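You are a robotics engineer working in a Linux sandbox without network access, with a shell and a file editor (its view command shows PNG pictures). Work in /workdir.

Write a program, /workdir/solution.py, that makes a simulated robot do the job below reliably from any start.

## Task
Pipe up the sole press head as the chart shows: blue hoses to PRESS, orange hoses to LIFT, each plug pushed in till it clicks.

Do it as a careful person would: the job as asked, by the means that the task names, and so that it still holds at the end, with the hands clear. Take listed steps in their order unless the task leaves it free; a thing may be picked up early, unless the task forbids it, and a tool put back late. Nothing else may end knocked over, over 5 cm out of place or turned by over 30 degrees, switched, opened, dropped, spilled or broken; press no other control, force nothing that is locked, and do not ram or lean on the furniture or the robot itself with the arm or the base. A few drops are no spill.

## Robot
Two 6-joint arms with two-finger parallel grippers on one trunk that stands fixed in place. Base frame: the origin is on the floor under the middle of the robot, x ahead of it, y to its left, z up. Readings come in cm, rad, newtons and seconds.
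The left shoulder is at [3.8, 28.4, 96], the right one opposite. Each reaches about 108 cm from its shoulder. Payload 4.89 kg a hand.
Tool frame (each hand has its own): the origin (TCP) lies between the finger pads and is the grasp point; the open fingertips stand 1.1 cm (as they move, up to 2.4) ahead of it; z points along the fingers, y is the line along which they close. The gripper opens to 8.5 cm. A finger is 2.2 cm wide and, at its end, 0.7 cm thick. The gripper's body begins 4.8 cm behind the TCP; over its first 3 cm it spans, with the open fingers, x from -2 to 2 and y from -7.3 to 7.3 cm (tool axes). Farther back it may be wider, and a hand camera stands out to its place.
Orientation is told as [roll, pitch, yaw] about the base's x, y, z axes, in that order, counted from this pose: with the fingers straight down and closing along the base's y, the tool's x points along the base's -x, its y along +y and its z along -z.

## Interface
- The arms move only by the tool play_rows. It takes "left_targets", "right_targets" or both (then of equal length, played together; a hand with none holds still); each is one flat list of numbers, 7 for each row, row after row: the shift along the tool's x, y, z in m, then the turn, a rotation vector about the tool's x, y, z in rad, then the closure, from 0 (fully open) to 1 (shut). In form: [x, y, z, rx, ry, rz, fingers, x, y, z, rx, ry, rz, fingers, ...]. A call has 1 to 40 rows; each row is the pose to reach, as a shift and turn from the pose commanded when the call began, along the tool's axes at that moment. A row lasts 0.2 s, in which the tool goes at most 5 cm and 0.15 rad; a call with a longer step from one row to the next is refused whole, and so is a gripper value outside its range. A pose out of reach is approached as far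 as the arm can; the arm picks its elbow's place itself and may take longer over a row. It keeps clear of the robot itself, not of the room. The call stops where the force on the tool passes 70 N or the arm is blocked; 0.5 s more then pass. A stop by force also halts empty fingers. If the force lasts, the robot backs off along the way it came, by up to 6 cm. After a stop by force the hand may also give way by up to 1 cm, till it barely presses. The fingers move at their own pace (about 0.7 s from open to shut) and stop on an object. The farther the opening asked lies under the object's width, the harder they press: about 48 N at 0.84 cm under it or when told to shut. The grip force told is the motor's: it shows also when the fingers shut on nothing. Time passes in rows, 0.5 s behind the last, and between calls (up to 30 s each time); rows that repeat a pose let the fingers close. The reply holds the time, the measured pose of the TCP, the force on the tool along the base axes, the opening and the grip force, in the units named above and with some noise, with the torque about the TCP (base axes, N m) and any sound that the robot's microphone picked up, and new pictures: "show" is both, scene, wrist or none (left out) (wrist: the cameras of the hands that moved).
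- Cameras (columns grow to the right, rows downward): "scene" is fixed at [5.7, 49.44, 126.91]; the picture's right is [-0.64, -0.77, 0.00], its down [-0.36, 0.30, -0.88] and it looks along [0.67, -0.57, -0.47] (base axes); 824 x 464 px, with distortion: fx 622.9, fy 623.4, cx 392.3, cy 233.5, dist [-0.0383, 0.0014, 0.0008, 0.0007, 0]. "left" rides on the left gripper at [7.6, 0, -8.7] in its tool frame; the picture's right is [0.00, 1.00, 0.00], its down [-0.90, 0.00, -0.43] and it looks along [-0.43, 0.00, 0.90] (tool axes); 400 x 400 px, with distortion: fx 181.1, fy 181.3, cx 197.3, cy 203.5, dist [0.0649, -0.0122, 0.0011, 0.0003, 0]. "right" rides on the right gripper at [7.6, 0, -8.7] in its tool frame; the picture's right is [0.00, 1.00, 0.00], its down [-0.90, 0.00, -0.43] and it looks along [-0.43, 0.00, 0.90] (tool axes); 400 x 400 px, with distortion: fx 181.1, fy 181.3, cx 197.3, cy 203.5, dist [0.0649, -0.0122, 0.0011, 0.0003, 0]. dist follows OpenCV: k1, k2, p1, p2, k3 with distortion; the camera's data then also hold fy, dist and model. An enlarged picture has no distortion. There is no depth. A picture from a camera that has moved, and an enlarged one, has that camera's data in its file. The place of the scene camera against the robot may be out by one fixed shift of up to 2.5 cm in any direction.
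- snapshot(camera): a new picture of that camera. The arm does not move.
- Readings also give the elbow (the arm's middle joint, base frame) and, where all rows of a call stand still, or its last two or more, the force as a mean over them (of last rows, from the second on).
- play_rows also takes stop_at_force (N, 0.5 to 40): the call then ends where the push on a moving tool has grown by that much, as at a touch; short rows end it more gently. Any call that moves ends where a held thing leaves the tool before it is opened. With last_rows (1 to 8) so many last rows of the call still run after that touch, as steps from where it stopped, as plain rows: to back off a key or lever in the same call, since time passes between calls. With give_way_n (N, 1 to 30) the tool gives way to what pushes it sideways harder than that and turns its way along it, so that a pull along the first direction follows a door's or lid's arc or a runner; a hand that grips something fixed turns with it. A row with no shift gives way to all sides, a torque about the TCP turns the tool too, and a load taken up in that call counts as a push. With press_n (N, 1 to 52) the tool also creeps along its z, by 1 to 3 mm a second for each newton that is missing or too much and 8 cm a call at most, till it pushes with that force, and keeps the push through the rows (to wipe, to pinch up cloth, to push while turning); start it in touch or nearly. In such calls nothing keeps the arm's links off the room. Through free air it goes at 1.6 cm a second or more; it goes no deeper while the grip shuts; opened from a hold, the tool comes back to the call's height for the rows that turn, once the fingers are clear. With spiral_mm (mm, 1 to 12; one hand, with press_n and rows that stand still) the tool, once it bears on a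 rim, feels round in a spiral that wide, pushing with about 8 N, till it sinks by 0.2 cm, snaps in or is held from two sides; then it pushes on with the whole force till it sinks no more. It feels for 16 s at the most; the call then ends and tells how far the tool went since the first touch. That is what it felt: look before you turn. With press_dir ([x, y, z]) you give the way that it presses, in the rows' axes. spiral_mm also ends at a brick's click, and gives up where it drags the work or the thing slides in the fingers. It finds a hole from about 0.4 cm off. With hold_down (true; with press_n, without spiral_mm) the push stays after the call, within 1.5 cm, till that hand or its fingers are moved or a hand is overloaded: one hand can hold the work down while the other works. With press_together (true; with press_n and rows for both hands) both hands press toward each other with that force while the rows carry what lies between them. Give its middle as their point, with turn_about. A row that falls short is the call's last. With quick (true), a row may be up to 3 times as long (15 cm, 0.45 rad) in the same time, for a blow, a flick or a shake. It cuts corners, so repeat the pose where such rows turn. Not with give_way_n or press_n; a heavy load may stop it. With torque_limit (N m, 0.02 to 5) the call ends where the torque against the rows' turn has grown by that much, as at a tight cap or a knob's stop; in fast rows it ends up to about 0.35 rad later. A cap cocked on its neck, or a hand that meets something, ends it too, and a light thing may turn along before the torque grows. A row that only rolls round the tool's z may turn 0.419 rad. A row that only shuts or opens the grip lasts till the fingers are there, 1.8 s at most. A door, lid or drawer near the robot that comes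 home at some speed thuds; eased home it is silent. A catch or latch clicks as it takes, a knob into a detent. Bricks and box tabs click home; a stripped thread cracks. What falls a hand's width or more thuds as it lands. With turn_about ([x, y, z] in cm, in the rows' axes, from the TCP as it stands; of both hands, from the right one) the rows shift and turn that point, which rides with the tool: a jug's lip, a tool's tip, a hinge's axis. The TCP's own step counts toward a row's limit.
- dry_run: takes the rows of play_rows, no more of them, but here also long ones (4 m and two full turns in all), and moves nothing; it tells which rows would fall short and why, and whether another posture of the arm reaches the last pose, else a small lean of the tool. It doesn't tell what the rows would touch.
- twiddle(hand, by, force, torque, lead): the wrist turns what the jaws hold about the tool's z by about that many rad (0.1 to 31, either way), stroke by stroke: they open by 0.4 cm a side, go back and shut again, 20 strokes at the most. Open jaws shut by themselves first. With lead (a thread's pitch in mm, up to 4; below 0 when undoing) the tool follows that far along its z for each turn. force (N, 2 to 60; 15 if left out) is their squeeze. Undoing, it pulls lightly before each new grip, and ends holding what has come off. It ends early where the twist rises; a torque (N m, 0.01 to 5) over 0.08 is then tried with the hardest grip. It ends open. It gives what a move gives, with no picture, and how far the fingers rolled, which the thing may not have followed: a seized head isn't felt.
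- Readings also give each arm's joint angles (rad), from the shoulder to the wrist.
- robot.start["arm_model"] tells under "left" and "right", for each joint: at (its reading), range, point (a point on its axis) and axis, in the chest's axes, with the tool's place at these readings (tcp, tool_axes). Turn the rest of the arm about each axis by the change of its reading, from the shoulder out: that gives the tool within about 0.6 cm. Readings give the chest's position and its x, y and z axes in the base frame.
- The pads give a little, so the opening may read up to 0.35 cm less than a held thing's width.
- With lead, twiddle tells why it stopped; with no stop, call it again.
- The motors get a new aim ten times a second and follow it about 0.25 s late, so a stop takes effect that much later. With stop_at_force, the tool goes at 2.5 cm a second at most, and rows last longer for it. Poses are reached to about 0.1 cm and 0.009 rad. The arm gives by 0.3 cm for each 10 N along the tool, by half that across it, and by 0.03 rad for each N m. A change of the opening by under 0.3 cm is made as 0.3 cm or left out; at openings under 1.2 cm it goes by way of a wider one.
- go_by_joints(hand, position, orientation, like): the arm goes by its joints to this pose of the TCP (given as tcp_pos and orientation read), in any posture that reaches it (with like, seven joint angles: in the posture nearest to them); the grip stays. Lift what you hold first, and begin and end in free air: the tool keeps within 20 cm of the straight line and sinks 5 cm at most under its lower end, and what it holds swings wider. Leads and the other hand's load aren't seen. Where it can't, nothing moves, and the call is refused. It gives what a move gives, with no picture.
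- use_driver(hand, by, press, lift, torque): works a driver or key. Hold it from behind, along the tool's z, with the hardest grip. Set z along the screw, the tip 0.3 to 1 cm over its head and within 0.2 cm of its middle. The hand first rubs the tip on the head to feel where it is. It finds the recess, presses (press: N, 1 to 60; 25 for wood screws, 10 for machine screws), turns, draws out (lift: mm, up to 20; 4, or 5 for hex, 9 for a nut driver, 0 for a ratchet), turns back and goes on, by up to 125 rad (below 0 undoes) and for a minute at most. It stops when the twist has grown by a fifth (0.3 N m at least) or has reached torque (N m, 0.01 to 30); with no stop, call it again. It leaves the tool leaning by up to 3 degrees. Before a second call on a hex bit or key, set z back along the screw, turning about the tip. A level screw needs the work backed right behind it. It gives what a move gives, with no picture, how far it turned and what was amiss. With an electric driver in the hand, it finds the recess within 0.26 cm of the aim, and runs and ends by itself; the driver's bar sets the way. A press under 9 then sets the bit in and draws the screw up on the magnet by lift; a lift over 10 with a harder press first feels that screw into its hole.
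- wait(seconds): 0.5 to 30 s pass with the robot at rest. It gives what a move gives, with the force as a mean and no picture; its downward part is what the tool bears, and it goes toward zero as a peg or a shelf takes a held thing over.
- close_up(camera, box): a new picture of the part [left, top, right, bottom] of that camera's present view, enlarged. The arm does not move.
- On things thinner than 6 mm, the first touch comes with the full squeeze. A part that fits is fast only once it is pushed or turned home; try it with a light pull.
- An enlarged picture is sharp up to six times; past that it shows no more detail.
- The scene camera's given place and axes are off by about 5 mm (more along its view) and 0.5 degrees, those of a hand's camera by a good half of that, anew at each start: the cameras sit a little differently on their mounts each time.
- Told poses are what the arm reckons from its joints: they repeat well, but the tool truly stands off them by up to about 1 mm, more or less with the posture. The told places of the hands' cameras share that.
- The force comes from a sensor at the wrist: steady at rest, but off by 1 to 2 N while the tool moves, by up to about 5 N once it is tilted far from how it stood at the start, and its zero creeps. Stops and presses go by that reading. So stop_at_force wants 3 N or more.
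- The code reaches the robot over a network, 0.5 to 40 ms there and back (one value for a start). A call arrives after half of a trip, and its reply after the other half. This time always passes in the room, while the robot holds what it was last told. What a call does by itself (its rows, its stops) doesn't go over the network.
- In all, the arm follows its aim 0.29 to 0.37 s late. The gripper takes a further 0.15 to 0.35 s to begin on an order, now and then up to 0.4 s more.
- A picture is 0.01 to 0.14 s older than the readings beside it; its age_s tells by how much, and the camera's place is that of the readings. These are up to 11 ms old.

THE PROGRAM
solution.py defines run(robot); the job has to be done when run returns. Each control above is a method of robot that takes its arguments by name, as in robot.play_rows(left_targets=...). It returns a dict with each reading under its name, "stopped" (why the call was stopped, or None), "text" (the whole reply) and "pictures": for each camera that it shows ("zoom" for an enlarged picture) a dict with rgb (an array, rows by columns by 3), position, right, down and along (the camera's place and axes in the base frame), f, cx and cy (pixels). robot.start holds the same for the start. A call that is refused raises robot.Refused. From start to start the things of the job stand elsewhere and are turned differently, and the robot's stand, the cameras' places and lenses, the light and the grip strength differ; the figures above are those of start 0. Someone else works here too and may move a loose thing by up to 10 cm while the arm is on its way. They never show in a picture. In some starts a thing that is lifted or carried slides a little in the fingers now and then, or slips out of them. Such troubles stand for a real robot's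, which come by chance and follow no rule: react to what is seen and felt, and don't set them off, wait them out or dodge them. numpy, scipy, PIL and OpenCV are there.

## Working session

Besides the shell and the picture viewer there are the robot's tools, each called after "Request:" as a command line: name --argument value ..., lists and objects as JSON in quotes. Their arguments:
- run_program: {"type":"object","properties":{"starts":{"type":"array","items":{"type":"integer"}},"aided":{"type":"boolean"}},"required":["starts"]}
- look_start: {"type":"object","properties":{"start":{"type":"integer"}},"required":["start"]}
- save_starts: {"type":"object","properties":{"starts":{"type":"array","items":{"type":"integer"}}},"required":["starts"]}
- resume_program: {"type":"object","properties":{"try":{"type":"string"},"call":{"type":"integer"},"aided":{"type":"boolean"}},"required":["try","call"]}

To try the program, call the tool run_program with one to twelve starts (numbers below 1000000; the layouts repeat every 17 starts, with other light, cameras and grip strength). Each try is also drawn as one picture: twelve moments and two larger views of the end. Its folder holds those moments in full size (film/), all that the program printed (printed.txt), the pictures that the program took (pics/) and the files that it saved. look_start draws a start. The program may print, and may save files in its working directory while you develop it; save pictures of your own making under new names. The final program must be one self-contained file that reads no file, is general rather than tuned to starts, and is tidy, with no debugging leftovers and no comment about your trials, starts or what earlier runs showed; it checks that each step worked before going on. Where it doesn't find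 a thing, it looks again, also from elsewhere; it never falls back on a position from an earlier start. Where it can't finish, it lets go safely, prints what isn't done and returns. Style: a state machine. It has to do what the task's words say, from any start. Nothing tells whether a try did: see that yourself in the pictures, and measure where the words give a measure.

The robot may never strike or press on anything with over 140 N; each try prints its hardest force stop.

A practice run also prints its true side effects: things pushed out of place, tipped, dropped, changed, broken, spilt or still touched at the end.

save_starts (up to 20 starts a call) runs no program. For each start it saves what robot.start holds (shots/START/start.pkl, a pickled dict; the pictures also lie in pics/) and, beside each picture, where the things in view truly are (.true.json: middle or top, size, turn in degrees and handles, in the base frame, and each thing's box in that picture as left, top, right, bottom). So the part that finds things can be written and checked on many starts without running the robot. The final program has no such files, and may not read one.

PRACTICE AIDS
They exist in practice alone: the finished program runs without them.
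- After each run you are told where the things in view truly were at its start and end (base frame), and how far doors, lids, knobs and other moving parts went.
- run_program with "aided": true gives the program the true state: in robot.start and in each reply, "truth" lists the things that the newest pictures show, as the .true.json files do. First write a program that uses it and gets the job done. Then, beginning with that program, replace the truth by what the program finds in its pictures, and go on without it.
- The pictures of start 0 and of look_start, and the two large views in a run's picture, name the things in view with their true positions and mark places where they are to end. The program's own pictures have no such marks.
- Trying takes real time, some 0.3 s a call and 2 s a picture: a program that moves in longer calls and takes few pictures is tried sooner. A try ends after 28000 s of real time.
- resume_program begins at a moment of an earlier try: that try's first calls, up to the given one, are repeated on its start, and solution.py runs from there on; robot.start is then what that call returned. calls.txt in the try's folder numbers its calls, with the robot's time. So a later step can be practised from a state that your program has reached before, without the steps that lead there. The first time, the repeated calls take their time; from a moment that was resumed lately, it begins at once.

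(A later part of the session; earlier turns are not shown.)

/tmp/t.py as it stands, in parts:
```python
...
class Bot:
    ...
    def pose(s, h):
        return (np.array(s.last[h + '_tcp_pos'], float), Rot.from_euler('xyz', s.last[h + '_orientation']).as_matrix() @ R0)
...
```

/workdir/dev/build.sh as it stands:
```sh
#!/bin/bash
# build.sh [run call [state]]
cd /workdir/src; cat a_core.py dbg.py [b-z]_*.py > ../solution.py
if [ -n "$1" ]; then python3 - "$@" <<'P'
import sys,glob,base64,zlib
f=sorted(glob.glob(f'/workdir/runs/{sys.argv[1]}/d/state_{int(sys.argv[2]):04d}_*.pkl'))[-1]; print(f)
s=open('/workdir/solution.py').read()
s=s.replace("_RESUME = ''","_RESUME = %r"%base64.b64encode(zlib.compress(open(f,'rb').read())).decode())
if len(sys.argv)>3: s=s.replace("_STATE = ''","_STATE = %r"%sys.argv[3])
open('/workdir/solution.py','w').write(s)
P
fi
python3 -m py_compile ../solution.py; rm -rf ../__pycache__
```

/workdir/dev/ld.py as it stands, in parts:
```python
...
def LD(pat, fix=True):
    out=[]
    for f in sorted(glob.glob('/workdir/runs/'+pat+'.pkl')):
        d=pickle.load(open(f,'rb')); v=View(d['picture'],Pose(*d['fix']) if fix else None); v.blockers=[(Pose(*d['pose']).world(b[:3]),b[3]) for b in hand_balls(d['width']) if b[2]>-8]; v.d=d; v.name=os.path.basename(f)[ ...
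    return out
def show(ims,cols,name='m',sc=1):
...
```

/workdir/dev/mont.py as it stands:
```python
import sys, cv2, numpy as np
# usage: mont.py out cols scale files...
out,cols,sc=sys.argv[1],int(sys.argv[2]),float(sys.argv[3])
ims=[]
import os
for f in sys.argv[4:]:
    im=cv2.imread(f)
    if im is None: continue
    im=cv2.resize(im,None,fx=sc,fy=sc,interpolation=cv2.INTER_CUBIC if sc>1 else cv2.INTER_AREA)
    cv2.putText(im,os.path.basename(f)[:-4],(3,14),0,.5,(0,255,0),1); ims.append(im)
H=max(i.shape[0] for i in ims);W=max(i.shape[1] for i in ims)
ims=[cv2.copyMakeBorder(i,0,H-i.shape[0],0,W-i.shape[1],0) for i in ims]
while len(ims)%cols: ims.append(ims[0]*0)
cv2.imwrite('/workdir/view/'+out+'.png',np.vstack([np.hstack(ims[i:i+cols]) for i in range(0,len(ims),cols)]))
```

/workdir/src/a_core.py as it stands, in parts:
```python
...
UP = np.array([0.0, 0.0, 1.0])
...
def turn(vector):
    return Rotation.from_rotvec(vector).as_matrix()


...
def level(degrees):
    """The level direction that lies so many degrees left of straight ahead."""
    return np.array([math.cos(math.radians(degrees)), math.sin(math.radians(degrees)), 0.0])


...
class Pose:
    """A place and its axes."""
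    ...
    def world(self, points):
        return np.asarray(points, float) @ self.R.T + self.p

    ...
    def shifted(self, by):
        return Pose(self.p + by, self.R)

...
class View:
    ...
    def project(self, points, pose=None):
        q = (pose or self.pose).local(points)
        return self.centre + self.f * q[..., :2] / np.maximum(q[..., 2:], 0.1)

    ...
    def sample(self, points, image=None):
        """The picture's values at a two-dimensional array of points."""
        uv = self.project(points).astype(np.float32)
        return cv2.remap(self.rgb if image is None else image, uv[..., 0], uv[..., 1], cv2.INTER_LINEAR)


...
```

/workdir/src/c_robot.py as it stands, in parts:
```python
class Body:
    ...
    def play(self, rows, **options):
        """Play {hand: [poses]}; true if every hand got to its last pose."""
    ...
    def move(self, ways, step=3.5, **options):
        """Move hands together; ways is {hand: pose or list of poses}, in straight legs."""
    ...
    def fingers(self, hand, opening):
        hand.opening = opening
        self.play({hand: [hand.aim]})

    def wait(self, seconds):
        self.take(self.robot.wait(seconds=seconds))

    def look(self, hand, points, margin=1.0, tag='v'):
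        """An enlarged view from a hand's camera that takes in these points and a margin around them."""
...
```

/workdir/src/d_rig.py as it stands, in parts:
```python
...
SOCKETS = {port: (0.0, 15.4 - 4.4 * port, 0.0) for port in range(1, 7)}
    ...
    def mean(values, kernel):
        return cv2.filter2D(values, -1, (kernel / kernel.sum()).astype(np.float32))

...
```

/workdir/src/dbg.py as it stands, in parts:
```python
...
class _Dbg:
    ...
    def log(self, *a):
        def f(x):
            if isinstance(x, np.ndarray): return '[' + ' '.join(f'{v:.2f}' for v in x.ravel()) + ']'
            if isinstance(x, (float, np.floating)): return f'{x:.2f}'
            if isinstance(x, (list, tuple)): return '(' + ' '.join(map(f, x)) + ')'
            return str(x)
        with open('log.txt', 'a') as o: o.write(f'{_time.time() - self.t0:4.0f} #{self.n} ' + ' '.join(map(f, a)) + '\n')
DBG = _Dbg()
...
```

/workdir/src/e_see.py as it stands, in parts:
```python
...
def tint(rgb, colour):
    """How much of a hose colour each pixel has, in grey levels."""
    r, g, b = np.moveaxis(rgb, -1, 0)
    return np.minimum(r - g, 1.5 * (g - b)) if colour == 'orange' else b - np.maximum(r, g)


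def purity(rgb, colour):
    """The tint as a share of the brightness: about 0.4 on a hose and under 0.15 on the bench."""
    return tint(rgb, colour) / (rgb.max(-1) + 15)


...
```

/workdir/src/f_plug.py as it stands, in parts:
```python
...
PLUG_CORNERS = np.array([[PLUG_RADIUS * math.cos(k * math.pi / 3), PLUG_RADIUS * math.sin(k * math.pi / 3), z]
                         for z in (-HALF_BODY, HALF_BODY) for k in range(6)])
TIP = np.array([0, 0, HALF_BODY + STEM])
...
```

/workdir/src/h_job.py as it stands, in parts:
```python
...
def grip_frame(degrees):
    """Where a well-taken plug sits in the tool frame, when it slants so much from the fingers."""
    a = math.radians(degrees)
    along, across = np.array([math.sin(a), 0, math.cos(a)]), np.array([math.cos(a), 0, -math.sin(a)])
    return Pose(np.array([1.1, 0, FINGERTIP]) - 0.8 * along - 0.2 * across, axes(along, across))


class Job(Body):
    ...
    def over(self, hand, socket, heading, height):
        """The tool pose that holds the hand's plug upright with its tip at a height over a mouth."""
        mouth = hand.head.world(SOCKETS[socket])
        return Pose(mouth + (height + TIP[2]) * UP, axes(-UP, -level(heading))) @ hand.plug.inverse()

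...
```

View /workdir/view/m.png

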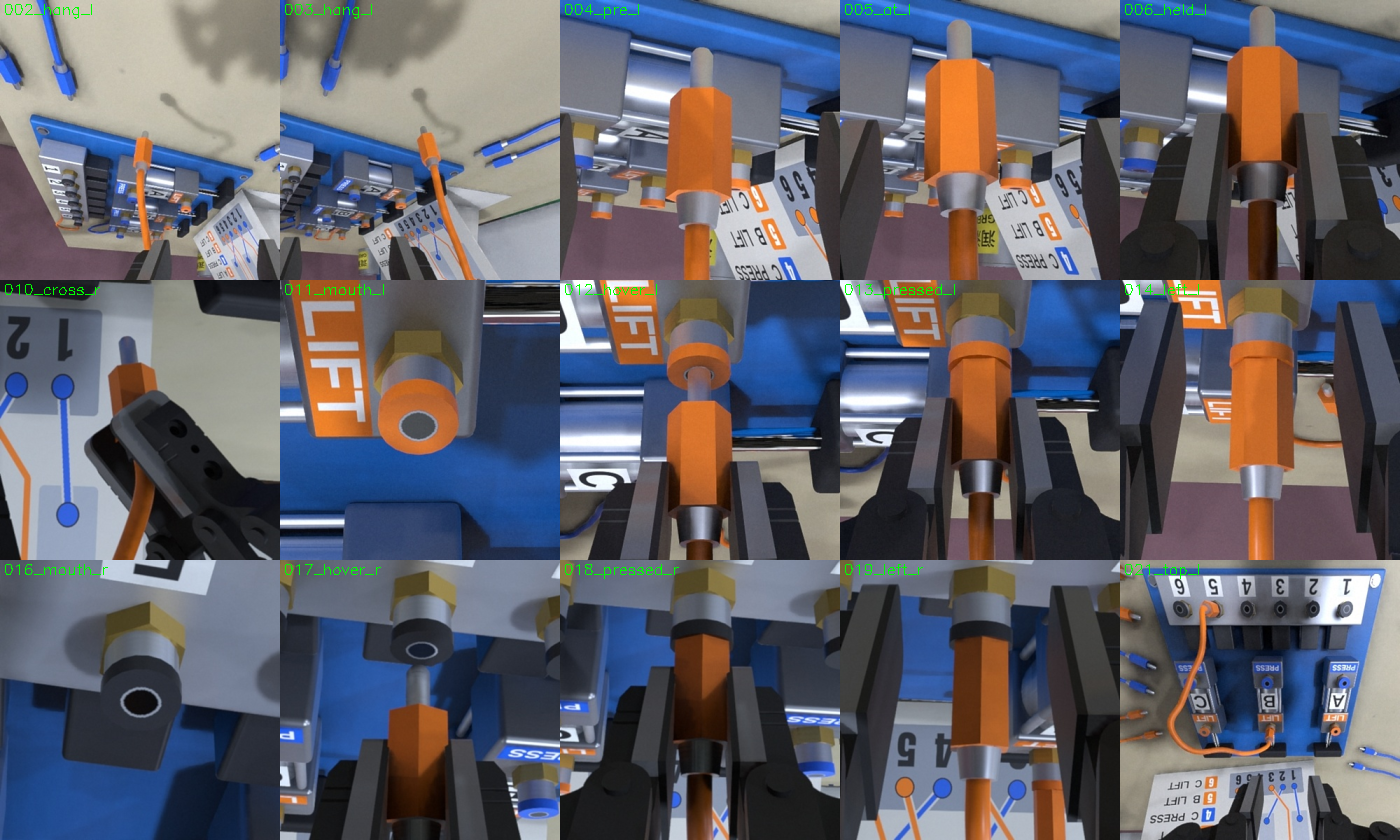

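View /workdir/view/s.png

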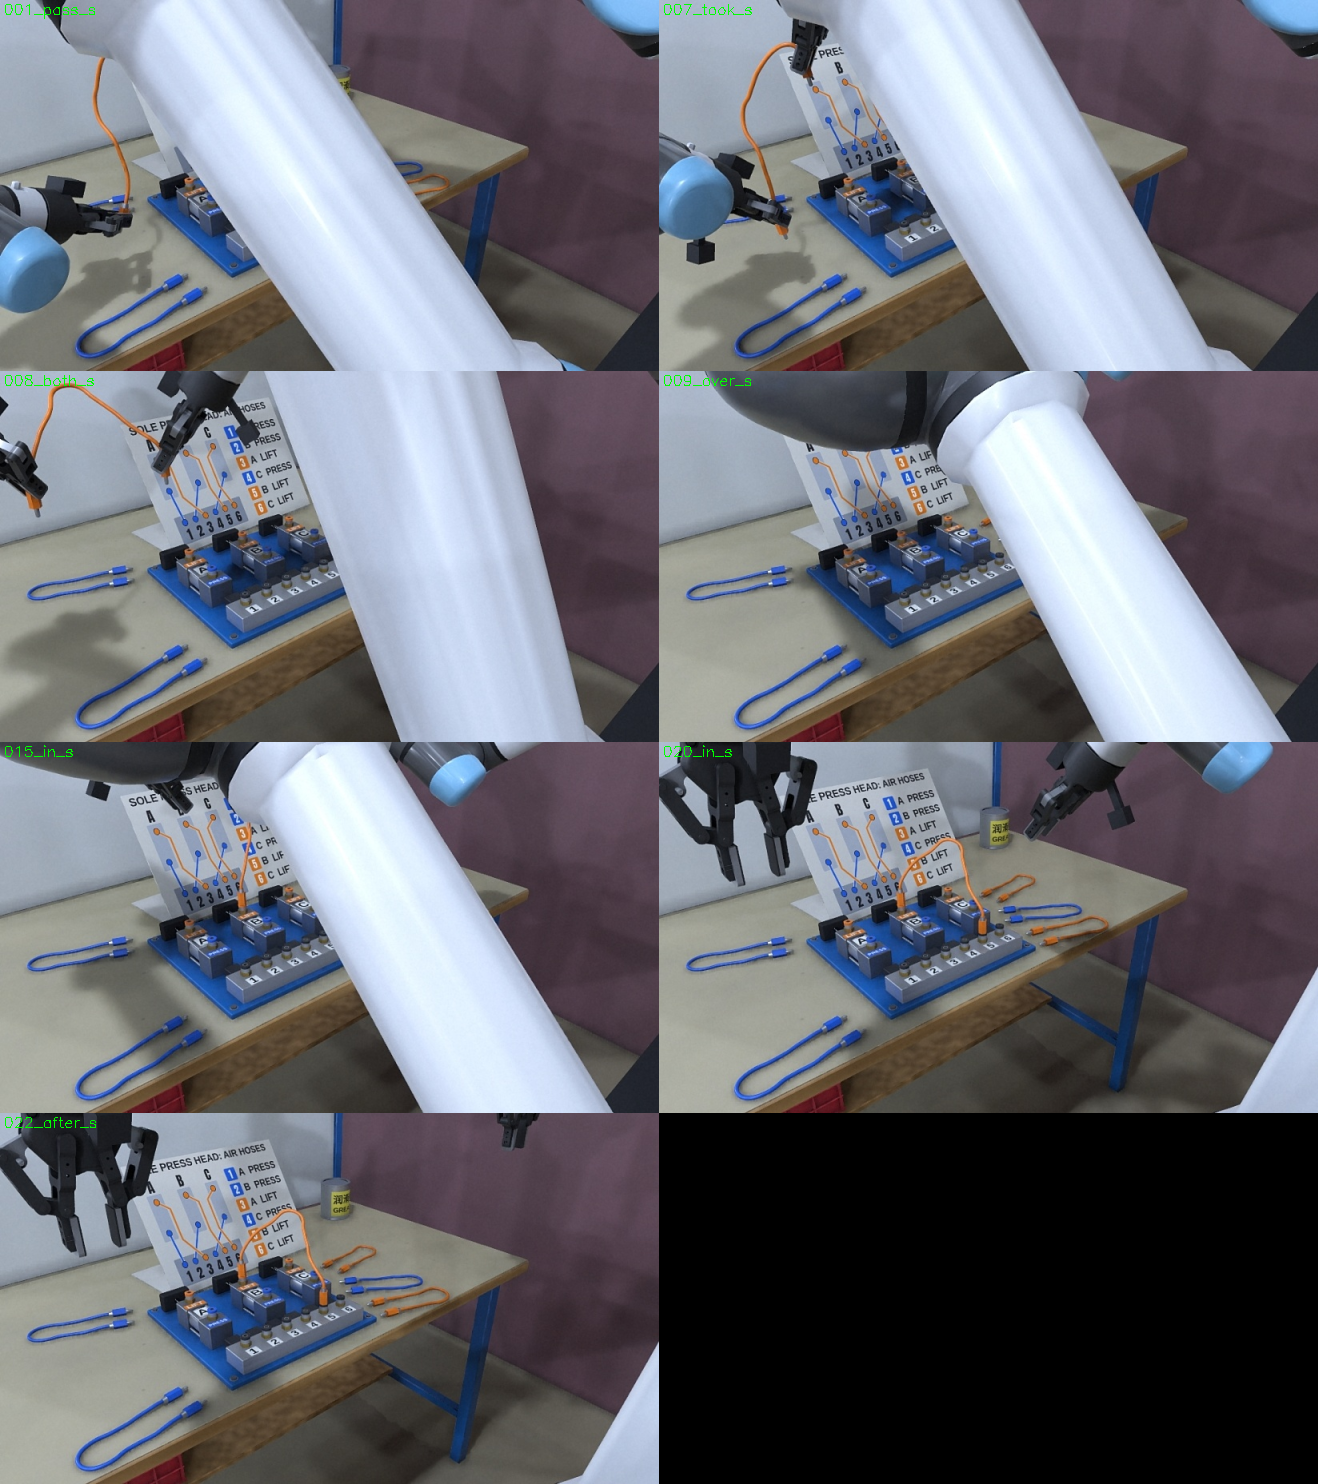

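```bash
cd /workdir; sed -n '1,3p;20,45p' runs/010_start0/calls.txt; ls runs/010_start0/d/state*
cat > src/i_exp.py <<'E'

def _exp(self):
    hand, socket, heading = self.ends.pop(0)
    mouth = hand.head.world(SOCKETS[socket])
    def tip():
        return (hand.pose @ hand.plug).world(TIP) - mouth
    def say(*a): DBG.log(*a, tip(), hand.force, hand.width, self.reply.get(hand.name + '_grasp_force'), DBG.extra(self.reply))
    for off in ((0, 0), (0.1, 0), (0.2, 0), (0.3, 0), (0.45, 0), (-0.2, 0), (-0.3, 0), (0, 0.2), (0, 0.3), (0, 0.45), (0, -0.2), (0, -0.3), (0, -0.45), (0, 0.7)):
        o = np.array([*off, 0])
        self.move({hand: self.over(hand, socket, heading, 1.3).shifted(o)}, step=2)
        self.move({hand: self.over(hand, socket, heading, -1.4).shifted(o)}, step=0.25, stop_at_force=5)
        DBG.log('off', off, tip(), hand.force)
        self.move({hand: hand.aim.shifted(1.0 * UP)}, step=2)
    self.move({hand: self.over(hand, socket, heading, 1.3)}, step=2)
    self.move({hand: self.over(hand, socket, heading, -1.4)}, step=0.25, stop_at_force=5)
    say('down')
    way = [float(v) for v in hand.aim.R.T @ -UP]
    for f in (15, 20, 23, 26, 29, 32):
        self.play({hand: [hand.aim] * 8}, press_n=f, press_dir=way)
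        say('press', f)
        if self.reply.get('heard'): break
    DBG.log(self.reply['text'])
    self.wait(1); say('wait')
    self.play({hand: [hand.aim]}); say('still')
    DBG.log('aim', hand.aim.p, hand.pose.p)
    self.move({hand: hand.aim.shifted(0.01 * UP)}); say('tiny')
    DBG.log(self.reply['text'])
    self.look(hand, mouth + 1.5 * UP, 3.5, tag='pressed')
    for k in range(8):
        self.move({hand: hand.aim.shifted(0.3 * UP)}, step=0.3); say('pull')
    self.look(hand, mouth + 1.5 * UP, 3.5, tag='pulled')
    self.move({hand: self.over(hand, socket, heading, -1.4)}, step=0.25, stop_at_force=5)
    say('down')
    self.play({hand: [hand.aim] * 8}, press_n=40, press_dir=way); say('press')
    self.fingers(hand, 3.0); say('open')
    self.wait(1); say('wait')
    self.move({hand: hand.aim.shifted(2 * UP)}); say('up')
Job.exp = _exp
E
dev/build.sh 010_start0 67 exp
```

```text
1 2.3 s play_rows
2 2.3 s close_up
3 3.9 s play_rows
20 31.2 s play_rows
21 34.1 s play_rows
22 34.1 s close_up
23 34.4 s close_up
24 38.9 s play_rows
25 38.9 s close_up
26 41.3 s play_rows
27 43.1 s play_rows
28 44.0 s play_rows
29 45.4 s play_rows
30 47.3 s play_rows
31 49.3 s play_rows
32 54.0 s play_rows
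33 55.2 s play_rows
34 59.7 s play_rows
35 62.7 s wait
36 62.7 s close_up
37 64.4 s play_rows
38 64.4 s close_up
39 66.0 s play_rows
40 66.0 s close_up
41 67.5 s play_rows
42 67.5 s close_up
43 69.6 s play_rows
44 69.7 s close_up
45 69.7 s snapshot
runs/010_start0/d/state_0045_pass_over.pkl
runs/010_start0/d/state_0049_take_end.pkl
runs/010_start0/d/state_0061_carry.pkl
runs/010_start0/d/state_0067_insert.pkl
runs/010_start0/d/state_0082_insert.pkl
/workdir/runs/010_start0/d/state_0067_insert.pkl
```

Request:
resume_program --try "runs/010_start0" --call 67

```text
start 0: the program ran to its end; ended at 181 s after 68 calls; force stops 0; side effects: air orange1 b is still touched; picture: runs/011_start0/film.png
truly, at the start (base frame, cm): blue air hose middle [64.7, 34.2, 74.4]; blue hose plug middle [63.7, 23.6, 74.7], turned -111.0 degrees; blue hose plug middle [68.6, 24.2, 74.7], turned -36.0 degrees; blue air hose middle [73.5, -32.6, 74.4]; blue hose plug middle [75.9, -22.3, 74.7], turned -147.0 degrees; blue hose plug middle [80.4, -24.5, 74.7], turned -70.0 degrees; orange air hose middle [74.2, 33.8, 74.4]; orange hose plug middle [72.7, 23.2, 74.7], turned -39.0 degrees; orange hose plug middle [77.7, 23.7, 74.7], turned -59.0 degrees; blue air hose middle [100.9, 31.3, 74.4]; blue hose plug middle [95.2, 22.3, 74.7], turned -138.0 degrees; blue hose plug middle [99.9, 20.7, 74.7], turned -63.0 degrees; orange air hose middle [64.3, -31.3, 74.4]; orange hose plug middle [64.2, -20.6, 74.7], turned -60.0 degrees; orange hose plug middle [69.1, -21.8, 74.7], turned -85.0 degrees; orange air hose middle [90.2, -37.3, 74.4]
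truly, at the end (base frame, cm): blue air hose middle [64.7, 34.2, 74.4]; blue hose plug middle [63.7, 23.6, 74.7], turned -111.0 degrees; blue hose plug middle [68.6, 24.2, 74.7], turned -36.0 degrees; blue air hose middle [73.5, -32.6, 74.4]; blue hose plug middle [75.9, -22.3, 74.7], turned -147.0 degrees; blue hose plug middle [80.4, -24.5, 74.7], turned -70.0 degrees; orange air hose middle [84.0, -6.8, 96.7]; orange hose plug middle [85.8, -0.5, 83.4], turned 105.0 degrees; orange hose plug middle [74.7, -11.3, 95.1], turned -141.0 degrees; blue air hose middle [100.9, 31.3, 74.4]; blue hose plug middle [95.2, 22.3, 74.7], turned -138.0 degrees; blue hose plug middle [99.9, 20.7, 74.7], turned -63.0 degrees; orange air hose middle [90.2, -37.3, 74.4]; orange hose plug middle [85.5, -27.8, 74.7], turned -34.0 degrees; orange hose plug middle [90.4, -26.7, 74.7], turned -60.0 degrees; chart middle [110.0, -10.1, 87.3], turned -84.0 degrees
```

```bash
cd /workdir; cat runs/011_start0/log.txt | cut -c1-260; cd dev; python3 mont.py m 2 1 ../runs/011_start0/d/*.jpg
```

```text
  47 #0 == _exp call 67 t 98.80
  52 #0 off (0 0) [-0.04 -0.04 0.30] [0.50 -3.10 -4.30]
  57 #0 off (0.10 0) [0.12 0.09 0.65] [2.00 -1.70 -0.60]
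  62 #0 off (0.20 0) [0.21 0.01 0.66] [1.40 -1.60 -1.30]
  67 #0 off (0.30 0) [0.26 -0.04 0.65] [1.50 -0.50 -0.60]
  73 #0 off (0.45 0) [0.46 0.05 0.65] [2.10 -1.70 -0.20]
  78 #0 off (-0.20 0) [-0.08 -0.06 0.39] [4.30 -1.20 -2.80]
  84 #0 off (-0.30 0) [-0.42 0.02 0.66] [1.80 -1.20 -0.80]
  89 #0 off (0 0.20) [0.03 0.19 0.64] [1.50 -1.10 -0.40]
  94 #0 off (0 0.30) [0.04 0.34 0.65] [1.20 -1.60 -0.80]
  99 #0 off (0 0.45) [-0.04 0.45 0.61] [2.10 -1.20 -1.00]
 105 #0 off (0 -0.20) [0.04 -0.26 0.59] [1.30 -1.40 -1.70]
 110 #0 off (0 -0.30) [-0.01 -0.21 0.31] [2.40 -0.80 -3.40]
 115 #0 off (0 -0.45) [0.02 -0.51 0.64] [1.60 -1.70 -0.60]
 120 #0 off (0 0.70) [-0.02 0.64 0.63] [1.90 -1.20 -0.50]
 126 #0 down [-0.05 0.01 0.62] [2.30 -2.10 0.20] 1.61 47.40 (stopped in row 6 (left hand): the force on the tool changed by as much as was asked; the commanded pose now lies on the row's line, as far along as the tool got stopped in row 6 (left hand))
 128 #0 press 15 [-0.05 0.01 0.62] [-0.18 -1.83 13.80] 1.61 47.90 ()
 130 #0 press 20 [-0.05 0.01 0.62] [-0.95 -2.01 19.07] 1.61 47.80 ()
 132 #0 press 23 [-0.04 0.01 0.62] [-1.55 -2.04 22.51] 1.61 47.80 ()
 135 #0 press 26 [-0.04 0.00 0.61] [-2.08 -2.00 25.41] 1.61 48.10 ()
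 138 #0 press 29 [-0.02 -0.03 0.60] [-2.81 -2.11 28.80] 1.61 47.90 ()
 141 #0 press 32 [0.00 -0.16 0.56] [-3.22 -3.48 31.35] 1.61 47.60 ()
 141 #0 t: 162.3
left_tcp_pos: [86.03, 0.55, 86.82]
left_orientation: [0.01, -0.625, -1.573]
left_wrist_force: [-2.9, -4.0, 32.3]
left_mean force: [-3.22, -3.48, 31.35]
left_torque: [-0.23, 0.52, -0.19]
left_gripper_width: 1.61
left_grasp_force: 47.6
left_joint angles: [0.169, 1.03, 0.0, 0.876, 2.037, 0.958, -1.358]
left_elbow: [41.81, 35.2, 117.9]
right_tcp_pos: [74.13, -11.43, 97.63]
right_orientation: [-0.006, -0.609, 0.178]
right_wrist_force: [0.3, -0.9, -1.8]
right_mean force: [0.08, -0.85, -1.66]
right_torque: [0.07, -0.14, 0.1]
right_gripper_width: 1.4
right_grasp_force: 47.6
right_joint angles: [0.258, 0.473, 0.0, 1.696, 2.777, 1.621, 0.066]
right_elbow: [24.61, -36.4, 133.82]
left joints allow a turn about the tool's z of: [1.571, -4.363]
chest position: [-0.08, -0.01, 96.01]
chest axes: [[1.0, 0.0, 0.0011], [0.0, 1.0, 0.0001], [-0.0011, -0.0001, 1.0]]
 142 #0 wait [0.00 -0.16 0.56] [-3.06 -4.12 32.45] 1.61 47.70 ()
 143 #0 still [0.00 -0.16 0.56] [-3.08 -4.18 32.42] 1.61 48.00 ()
 143 #0 aim [86.03 0.55 86.82] [86.03 0.55 86.82]
 144 #0 tiny [0.00 -0.16 0.56] [-2.70 -3.90 31.10] 1.61 47.30 ()
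 144 #0 t: 165.6
left_tcp_pos: [86.03, 0.55, 86.82]
left_orientation: [0.01, -0.625, -1.573]
left_wrist_force: [-2.7, -3.9, 31.1]
left_torque: [-0.21, 0.47, -0.16]
left_gripper_width: 1.61
left_grasp_force: 47.3
left_joint angles: [0.169, 1.03, 0.0, 0.876, 2.037, 0.958, -1.358]
left_elbow: [41.81, 35.2, 117.9]
right_tcp_pos: [74.14, -11.43, 97.63]
right_orientation: [-0.006, -0.609, 0.178]
right_wrist_force: [0.1, -0.7, -1.6]
right_torque: [0.05, -0.15, 0.08]
right_gripper_width: 1.4
right_grasp_force: 47.4
right_joint angles: [0.258, 0.473, 0.0, 1.696, 2.777, 1.621, 0.066]
right_elbow: [24.61, -36.4, 133.82]
left joints allow a turn about the tool's z of: [1.571, -4.363]
chest position: [-0.08, -0.01, 96.01]
chest axes: [[1.0, 0.0, 0.001], [0.0, 1.0, 0.0001], [-0.001, -0.0001, 1.0]]
 146 #1 pull [0.00 -0.16 0.56] [-1.30 -4.40 25.20] 1.61 48.00 ()
 146 #1   short: None ((left [86.04 0.53 86.82] [86.03 0.55 87.43] [-0.70 -4.40 20.30]))
 146 #1 pull [0.00 -0.16 0.56] [-0.70 -4.40 20.30] 1.61 48.10 ()
 147 #1 pull [0.00 -0.16 0.56] [0.60 -4.60 14.90] 1.61 47.70 ()
 148 #1   short: None ((left [86.04 0.52 86.82] [86.04 0.53 87.42] [1.20 -4.40 11.60]))
 148 #1 pull [-0.00 -0.16 0.56] [1.20 -4.40 11.60] 1.61 47.90 ()
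 149 #1 pull [0.01 -0.17 0.56] [1.90 -4.70 6.30] 1.61 47.70 ()
 150 #1   short: None ((left [86.04 0.59 86.83] [86.04 0.52 87.42] [2.90 -3.20 1.50]))
 150 #1 pull [-0.01 -0.06 0.57] [2.90 -3.20 1.50] 1.61 47.20 ()
 151 #1 pull [-0.04 -0.05 0.76] [1.20 -0.90 -1.70] 1.61 47.50 ()
 153 #1 pull [-0.03 -0.04 1.12] [1.50 -0.90 -1.40] 1.61 47.70 ()
 155 #2 down [0.04 0.05 0.58] [1.00 -1.40 -0.40] 1.61 47.60 (stopped in row 5 (left hand): the force on the tool changed by as much as was asked; the commanded pose now lies on the row's line, as far along as the tool got stopped in row 5 (left hand))
 159 #2 press [-0.01 -0.40 0.23] [-3.79 -4.81 28.48] 1.61 47.80 ()
 162 #2 open [-0.00 -0.39 0.23] [1.32 -0.77 -1.46] 3.04 0.00 ()
 163 #2 wait [-0.00 -0.39 0.23] [1.19 -0.73 -1.78] 3.04 0.10 ()
 164 #2   short: None ((left [86.12 0.59 86.30] [86.02 0.34 88.48] [2.00 -1.50 -1.10]))
 164 #2 up [0.06 -0.05 0.03] [2.00 -1.50 -1.10] 3.04 0.00 ()
```

View /workdir/view/m.png

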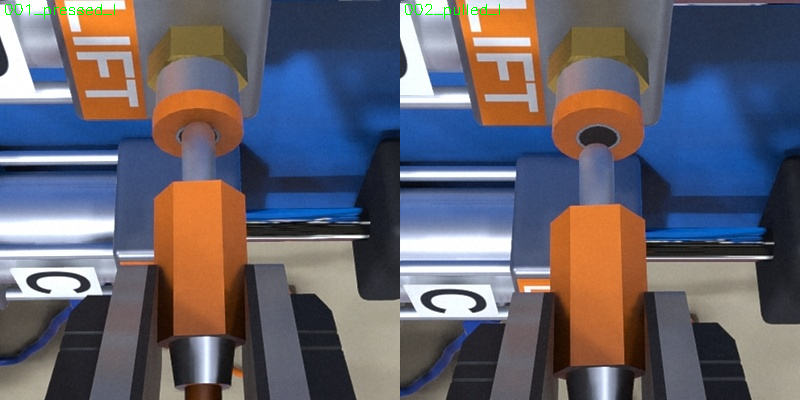

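```bash
cd /workdir/dev; cat >> ld.py <<'E'
def draw(v,plug,im=None,col=(0,255,0)):
    im=np.ascontiguousarray(np.clip(v.rgb,0,255).astype(np.uint8)) if im is None else im
    c=v.project(plug.world(PLUG_CORNERS)); h=cv2.convexHull((c*16).astype(np.int32))
    cv2.polylines(im,[h],True,col,1,cv2.LINE_AA,4)
    t=v.project(plug.world(TIP)); cv2.circle(im,tuple((t*16).astype(int)),32,col,1,cv2.LINE_AA,4)
    return im
E
cat > t7.py <<'E'
from ld import *
ims=[]
for pat in ('009_start0/d/01[678]*','010_start0/d/00[456]*','010_start0/d/012*','010_start0/d/017*'):
  vs=LD(pat)
  for v in vs:
    P=Pose(*v.d['pose'])@grip_frame(35)
    print(v.name,Pose(*v.d['pose']).p,P.p,P.R[:,2],v.d['t'])
    if 'pre' in v.name: P=Pose(*vs[1].d['pose'])@grip_frame(35)
    ims.append(draw(v,P))
show(ims,3)
E
python3 t7.py
```

```text
016_pre_r [72.9  21.96 83.45] [73.21 22.54 81.7 ] [-0.07  0.06 -1.  ] 66.0
017_at_r [76.25 25.7  82.37] [76.57 26.29 80.62] [-0.06  0.06 -1.  ] 67.5
018_held_r [76.24 25.7  82.36] [76.56 26.3  80.62] [-0.06  0.07 -1.  ] 69.6
004_pre_l [74.29 33.96 86.07] [74.57 33.06 84.45] [ 0.   -0.19 -0.98] 86.9
005_at_l [76.31 29.55 85.15] [76.62 28.67 83.53] [ 0.02 -0.17 -0.99] 88.4
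006_held_l [76.3  29.55 85.15] [76.61 28.67 83.53] [ 0.02 -0.17 -0.99] 89.9
012_hover_l [86.02  0.63 86.79] [86.02 -0.01 85.03] [ 0.  0. -1.] 100.1
017_hover_r [68.02 -6.85 85.2 ] [68.65 -6.74 83.44] [-0. -0. -1.] 128.0
```

View /workdir/view/m.png

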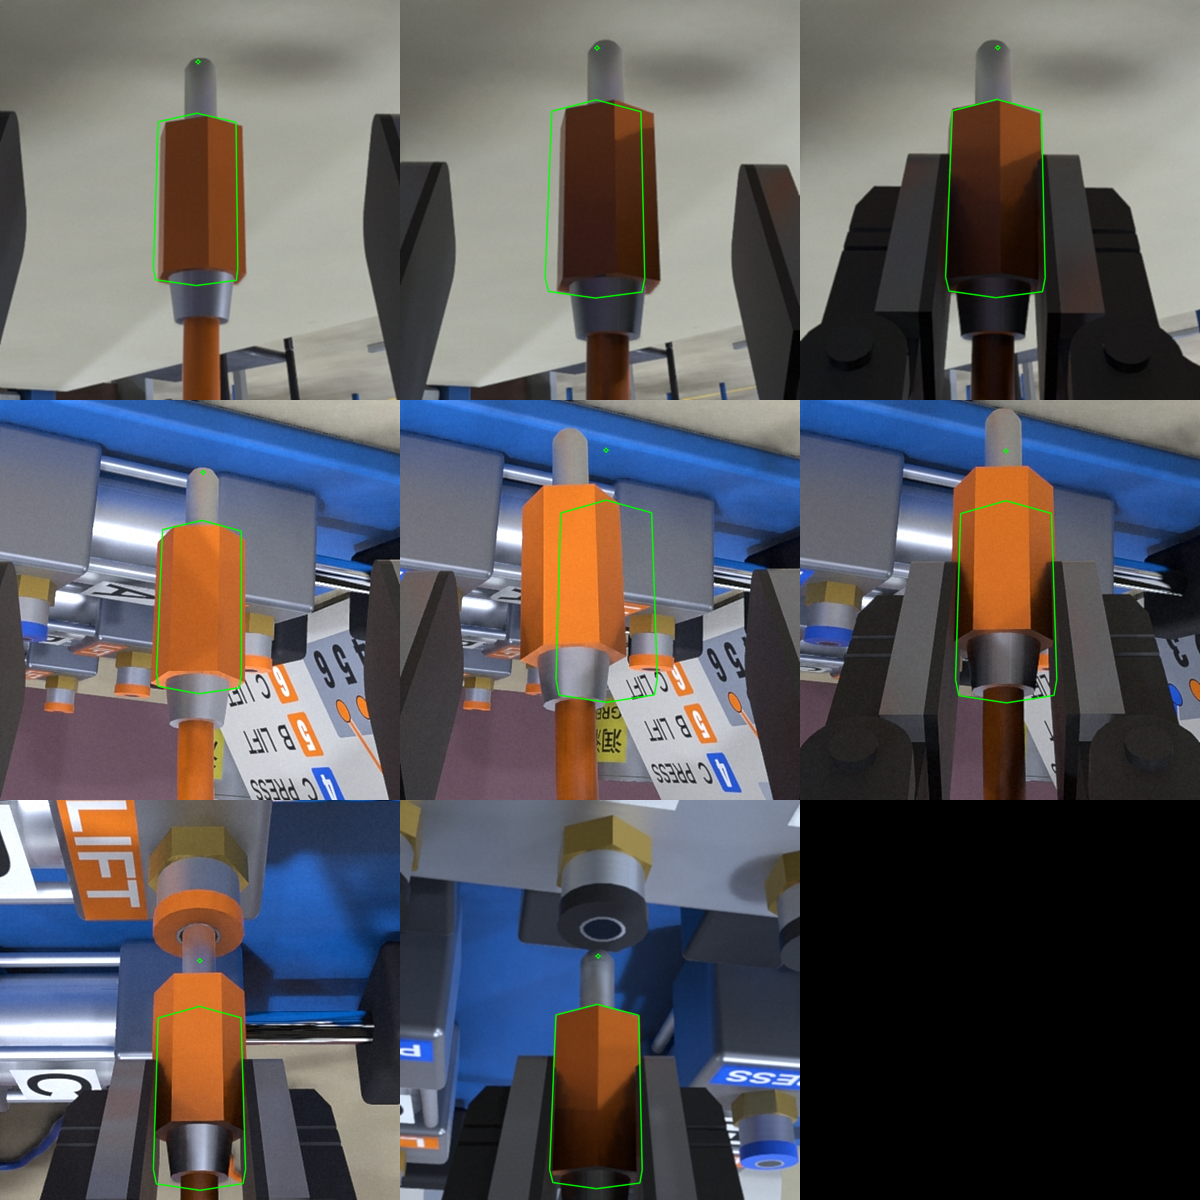

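```bash
cd /workdir; cat > src/i_exp.py <<'E'

def _exp(self):
    hand, socket, heading = self.ends.pop(0)
    mouth = hand.head.world(SOCKETS[socket])
    hand.plug = hand.plug @ Pose([0, 0, 0.65], np.eye(3))
    def tip():
        return (hand.pose @ hand.plug).world(TIP) - mouth
    def say(*a): DBG.log(*a, 't', self.reply['t'], tip(), hand.force, hand.width, [x for x in DBG.extra(self.reply) if ':' in x])
    def spiral(f, mm):
        way = [float(v) for v in hand.aim.R.T @ -UP]
        self.play({hand: [hand.aim] * 2}, press_n=f, spiral_mm=mm, press_dir=way)
    for off, mm in (((0.35, 0), 5), ((0, 0.5), 8), ((0.55, 0.3), 3)):
        o = np.array([*off, 0])
        self.move({hand: self.over(hand, socket, heading, 0.5).shifted(o)}, step=2); say('hover', off)
        spiral(10, mm); say('spiral')
        self.move({hand: hand.aim.shifted(1.0 * UP)}, step=2); say('up')
    for tilt in (0, 10, -10):
        P = self.over(hand, socket, heading, 0.5)
        T = (P @ hand.plug).world(TIP)
        Q = turn(math.radians(tilt) * level(heading + 90))
        self.move({hand: Pose(T + Q @ (P.p - T), Q @ P.R)}, step=2); say('hover tilt', tilt)
        self.look(hand, mouth + 2 * UP, 2.7, tag='hover')
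        spiral(35, 6); say('spiral')
        self.look(hand, mouth + 1.5 * UP, 2.7, tag='pressed')
        aim = hand.aim
        for k in range(10):
            hand.aim = aim; aim = aim.shifted(0.4 * UP)
            self.play({hand: [aim]}); say('pull')
            if tip()[2] > 0.3: break
        self.look(hand, mouth + 1.5 * UP, 2.7, tag='pulled')
        self.move({hand: hand.aim.shifted(0.5 * UP)})
Job.exp = _exp
E
dev/build.sh 010_start0 67 exp
```

```text
/workdir/runs/010_start0/d/state_0067_insert.pkl
```

Request:
resume_program --try "runs/010_start0" --call 67

```text
start 0: the program ran to its end; ended at 168 s after 42 calls; force stops 0; side effects: air orange1 a is still touched; air orange1 b is still touched; picture: runs/012_start0/film.png
truly, at the start (base frame, cm): blue air hose middle [64.7, 34.2, 74.4]; blue hose plug middle [63.7, 23.6, 74.7], turned -111.0 degrees; blue hose plug middle [68.6, 24.2, 74.7], turned -36.0 degrees; blue air hose middle [73.5, -32.6, 74.4]; blue hose plug middle [75.9, -22.3, 74.7], turned -147.0 degrees; blue hose plug middle [80.4, -24.5, 74.7], turned -70.0 degrees; orange air hose middle [74.2, 33.8, 74.4]; orange hose plug middle [72.7, 23.2, 74.7], turned -39.0 degrees; orange hose plug middle [77.7, 23.7, 74.7], turned -59.0 degrees; blue air hose middle [100.9, 31.3, 74.4]; blue hose plug middle [95.2, 22.3, 74.7], turned -138.0 degrees; blue hose plug middle [99.9, 20.7, 74.7], turned -63.0 degrees; orange air hose middle [64.3, -31.3, 74.4]; orange hose plug middle [64.2, -20.6, 74.7], turned -60.0 degrees; orange hose plug middle [69.1, -21.8, 74.7], turned -85.0 degrees; orange air hose middle [90.2, -37.3, 74.4]
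truly, at the end (base frame, cm): blue air hose middle [64.7, 34.2, 74.4]; blue hose plug middle [63.7, 23.6, 74.7], turned -111.0 degrees; blue hose plug middle [68.6, 24.2, 74.7], turned -36.0 degrees; blue air hose middle [73.5, -32.6, 74.4]; blue hose plug middle [75.9, -22.3, 74.7], turned -147.0 degrees; blue hose plug middle [80.4, -24.5, 74.7], turned -70.0 degrees; orange air hose middle [84.2, -6.0, 97.5]; orange hose plug middle [86.3, 1.6, 85.0], turned 119.0 degrees; orange hose plug middle [74.7, -11.3, 95.1], turned -142.0 degrees; blue air hose middle [100.9, 31.3, 74.4]; blue hose plug middle [95.2, 22.3, 74.7], turned -138.0 degrees; blue hose plug middle [99.9, 20.7, 74.7], turned -63.0 degrees; orange air hose middle [64.3, -31.3, 74.4]; orange hose plug middle [64.2, -20.6, 74.7], turned -60.0 degrees; orange hose plug middle [69.1, -21.8, 74.7], turned -85.0 degrees; orange air hose middle [90.2, -37.3, 74.4]
```

```bash
cd /workdir; grep -v short runs/012_start0/log.txt | cut -c1-330; cd dev; python3 mont.py m 3 0.8 ../runs/012_start0/d/*.jpg
```

```text
   0 #0 == _exp call 67 t 98.80
   2 #0 hover (0.35 0) t 99.80 [0.29 0.10 0.41] [2.10 -0.60 -1.70] 1.61 ()
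  10 #0 spiral t 105.80 [-0.05 -0.15 -0.76] [1.13 -0.73 5.25] 1.61 (the left tool went since the first touch: [-0.33, -0.14, -0.77] stopped in row 2 (left hand): it sank and bears again, or is held from two sides; the commanded pose is now the measured one)
  12 #0 up t 106.80 [-0.05 -0.14 0.30] [1.90 -1.90 -1.90] 1.61 ()
  13 #0 hover (0 0.50) t 107.70 [-0.01 0.47 0.49] [1.70 -1.20 -1.40] 1.61 ()
  24 #0 spiral t 115.10 [-0.30 0.89 -1.35] [1.35 -0.93 5.37] 1.61 (the left tool went since the first touch: [-0.25, 0.36, -1.35] stopped in row 2 (left hand): it sank and bears again, or is held from two sides; the commanded pose is now the measured one)
  26 #0 up t 116.00 [-0.28 0.87 -0.37] [2.00 -1.40 -1.90] 1.61 ()
  27 #0 hover (0.55 0.30) t 116.80 [0.58 0.33 0.43] [1.60 -1.60 -2.20] 1.61 ()
  34 #0 spiral t 122.00 [0.91 0.41 -1.34] [1.50 -0.71 4.88] 1.61 (the left tool went since the first touch: [0.26, 0.08, -1.32] stopped in row 2 (left hand): it sank and bears again, or is held from two sides; the commanded pose is now the measured one)
  35 #0 up t 122.80 [0.88 0.42 -0.39] [2.40 -1.90 -1.90] 1.61 ()
  37 #0 hover tilt 0 t 123.70 [0.02 0.04 0.40] [0.90 -1.40 -1.90] 1.61 ()
  51 #1 spiral t 133.00 [-0.04 -0.65 -0.62] [0.51 -1.57 7.20] 1.57 (the left tool went since the first touch: [0.0, -0.45, -0.6] stopped in row 2 (left hand): it sank and bears again, or is held from two sides; the commanded pose is now the measured one)
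  53 #2 pull t 133.90 [-0.05 -0.64 -0.62] [0.10 0.70 -6.00] 1.57 ()
  54 #2 pull t 134.70 [0.02 -0.66 0.10] [1.80 -1.60 -2.10] 1.57 ()
  55 #2 pull t 135.60 [0.06 -0.64 0.51] [1.70 -1.40 -2.60] 1.57 ()
  58 #3 hover tilt 10 t 137.50 [0.11 0.01 0.44] [1.50 -0.90 -1.60] 1.57 ()
  70 #4 spiral t 145.20 [-0.12 0.37 -1.43] [0.56 -1.49 7.11] 1.44 (the left tool went since the first touch: [-0.17, 0.32, -1.21] stopped in row 2 (left hand): it sank and bears again, or is held from two sides; the commanded pose is now the measured one)
  72 #5 pull t 146.10 [-0.14 0.35 -1.16] [1.60 -1.30 -1.50] 1.40 ()
  74 #5 pull t 147.00 [-0.11 0.36 -0.73] [1.20 -0.80 -1.70] 1.40 ()
  75 #5 pull t 147.80 [-0.13 0.36 -0.32] [1.00 -1.40 -2.30] 1.40 ()
  76 #5 pull t 148.70 [-0.06 0.29 0.08] [1.00 -0.50 -1.60] 1.40 ()
  77 #5 pull t 149.50 [-0.04 0.29 0.49] [1.60 -0.30 -1.70] 1.40 ()
  81 #6 hover tilt -10 t 151.80 [0.07 -0.01 0.45] [1.90 -1.30 -2.10] 1.40 ()
  96 #7 spiral t 160.90 [0.16 0.72 -2.05] [1.50 -1.32 5.47] 1.40 (the left tool went since the first touch: [0.1, 0.8, -0.71] stopped in row 2 (left hand): it sank and bears again, or is held from two sides; the commanded pose is now the measured one)
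  98 #8 pull t 161.80 [0.16 0.72 -1.78] [1.70 -1.50 -2.90] 1.40 ()
  99 #8 pull t 162.70 [0.15 0.73 -1.35] [1.60 -1.50 -2.40] 1.40 ()
 101 #8 pull t 163.50 [0.14 0.71 -0.96] [2.60 -2.20 -2.80] 1.40 ()
 102 #8 pull t 164.40 [0.15 0.70 -0.54] [1.90 -1.30 -2.00] 1.40 ()
 103 #8 pull t 165.20 [0.15 0.70 -0.13] [1.50 -1.90 -1.90] 1.40 ()
 104 #8 pull t 166.10 [0.15 0.70 0.27] [1.70 -1.60 -2.20] 1.40 ()
 105 #8 pull t 166.90 [0.16 0.73 0.67] [1.20 -2.10 -2.90] 1.40 ()
```

View /workdir/view/m.png

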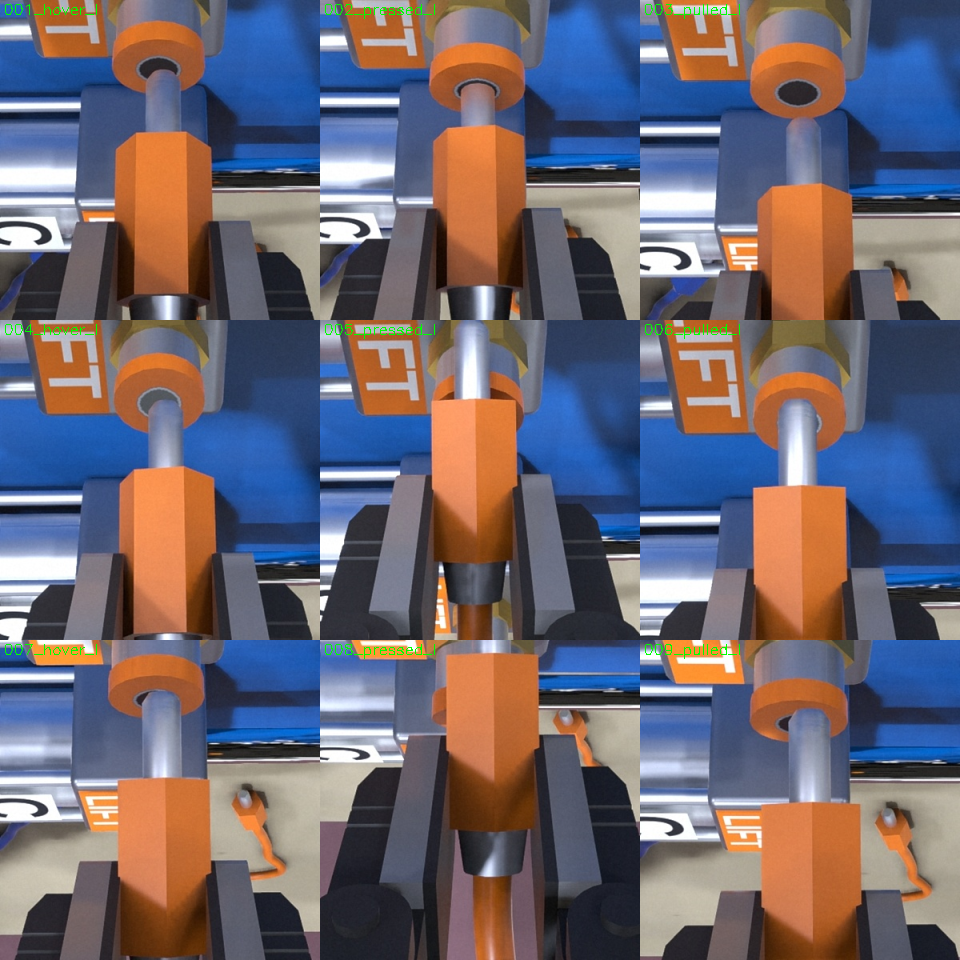

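```bash
cd /workdir/dev; cat > t8.py <<'E'
from ld import *
ims=[]
for pat in ('009_start0/d/018*','008_start0/d/018*','010_start0/d/006*','010_start0/d/012*','010_start0/d/017*','012_start0/d/00[135]*'):
  for v in LD(pat):
    T=Pose(*v.d['pose']); G=T@grip_frame(35)
    s,u=np.meshgrid(np.arange(3.6,-3.6,-0.015),np.arange(-1.2,1.2,0.015),indexing='ij')
    rgb=v.sample(G.world(np.stack([0*s+0.7,u,s],-1)))
    pl=np.full((len(s),100,3),255,np.uint8)
    mid=rgb[:,68:92].mean(1)
    for f,c in ((purity(mid,'orange')*150,(255,0,0)),(tint(mid,'orange')*0.7,(0,0,255))):
        cv2.polylines(pl,[np.column_stack([f+15,np.arange(len(f))]).astype(np.int32)],False,c)
    ims.append(np.hstack([rgb,pl])); print(v.name,v.d['width'])
show(ims,4)
E
python3 t8.py
```

```text
018_held_r 1.47
018_held_r 1.47
006_held_l 1.61
012_hover_l 1.61
017_hover_r 1.4
001_hover_l 1.61
003_pulled_l 1.57
005_pressed_l 1.44
```

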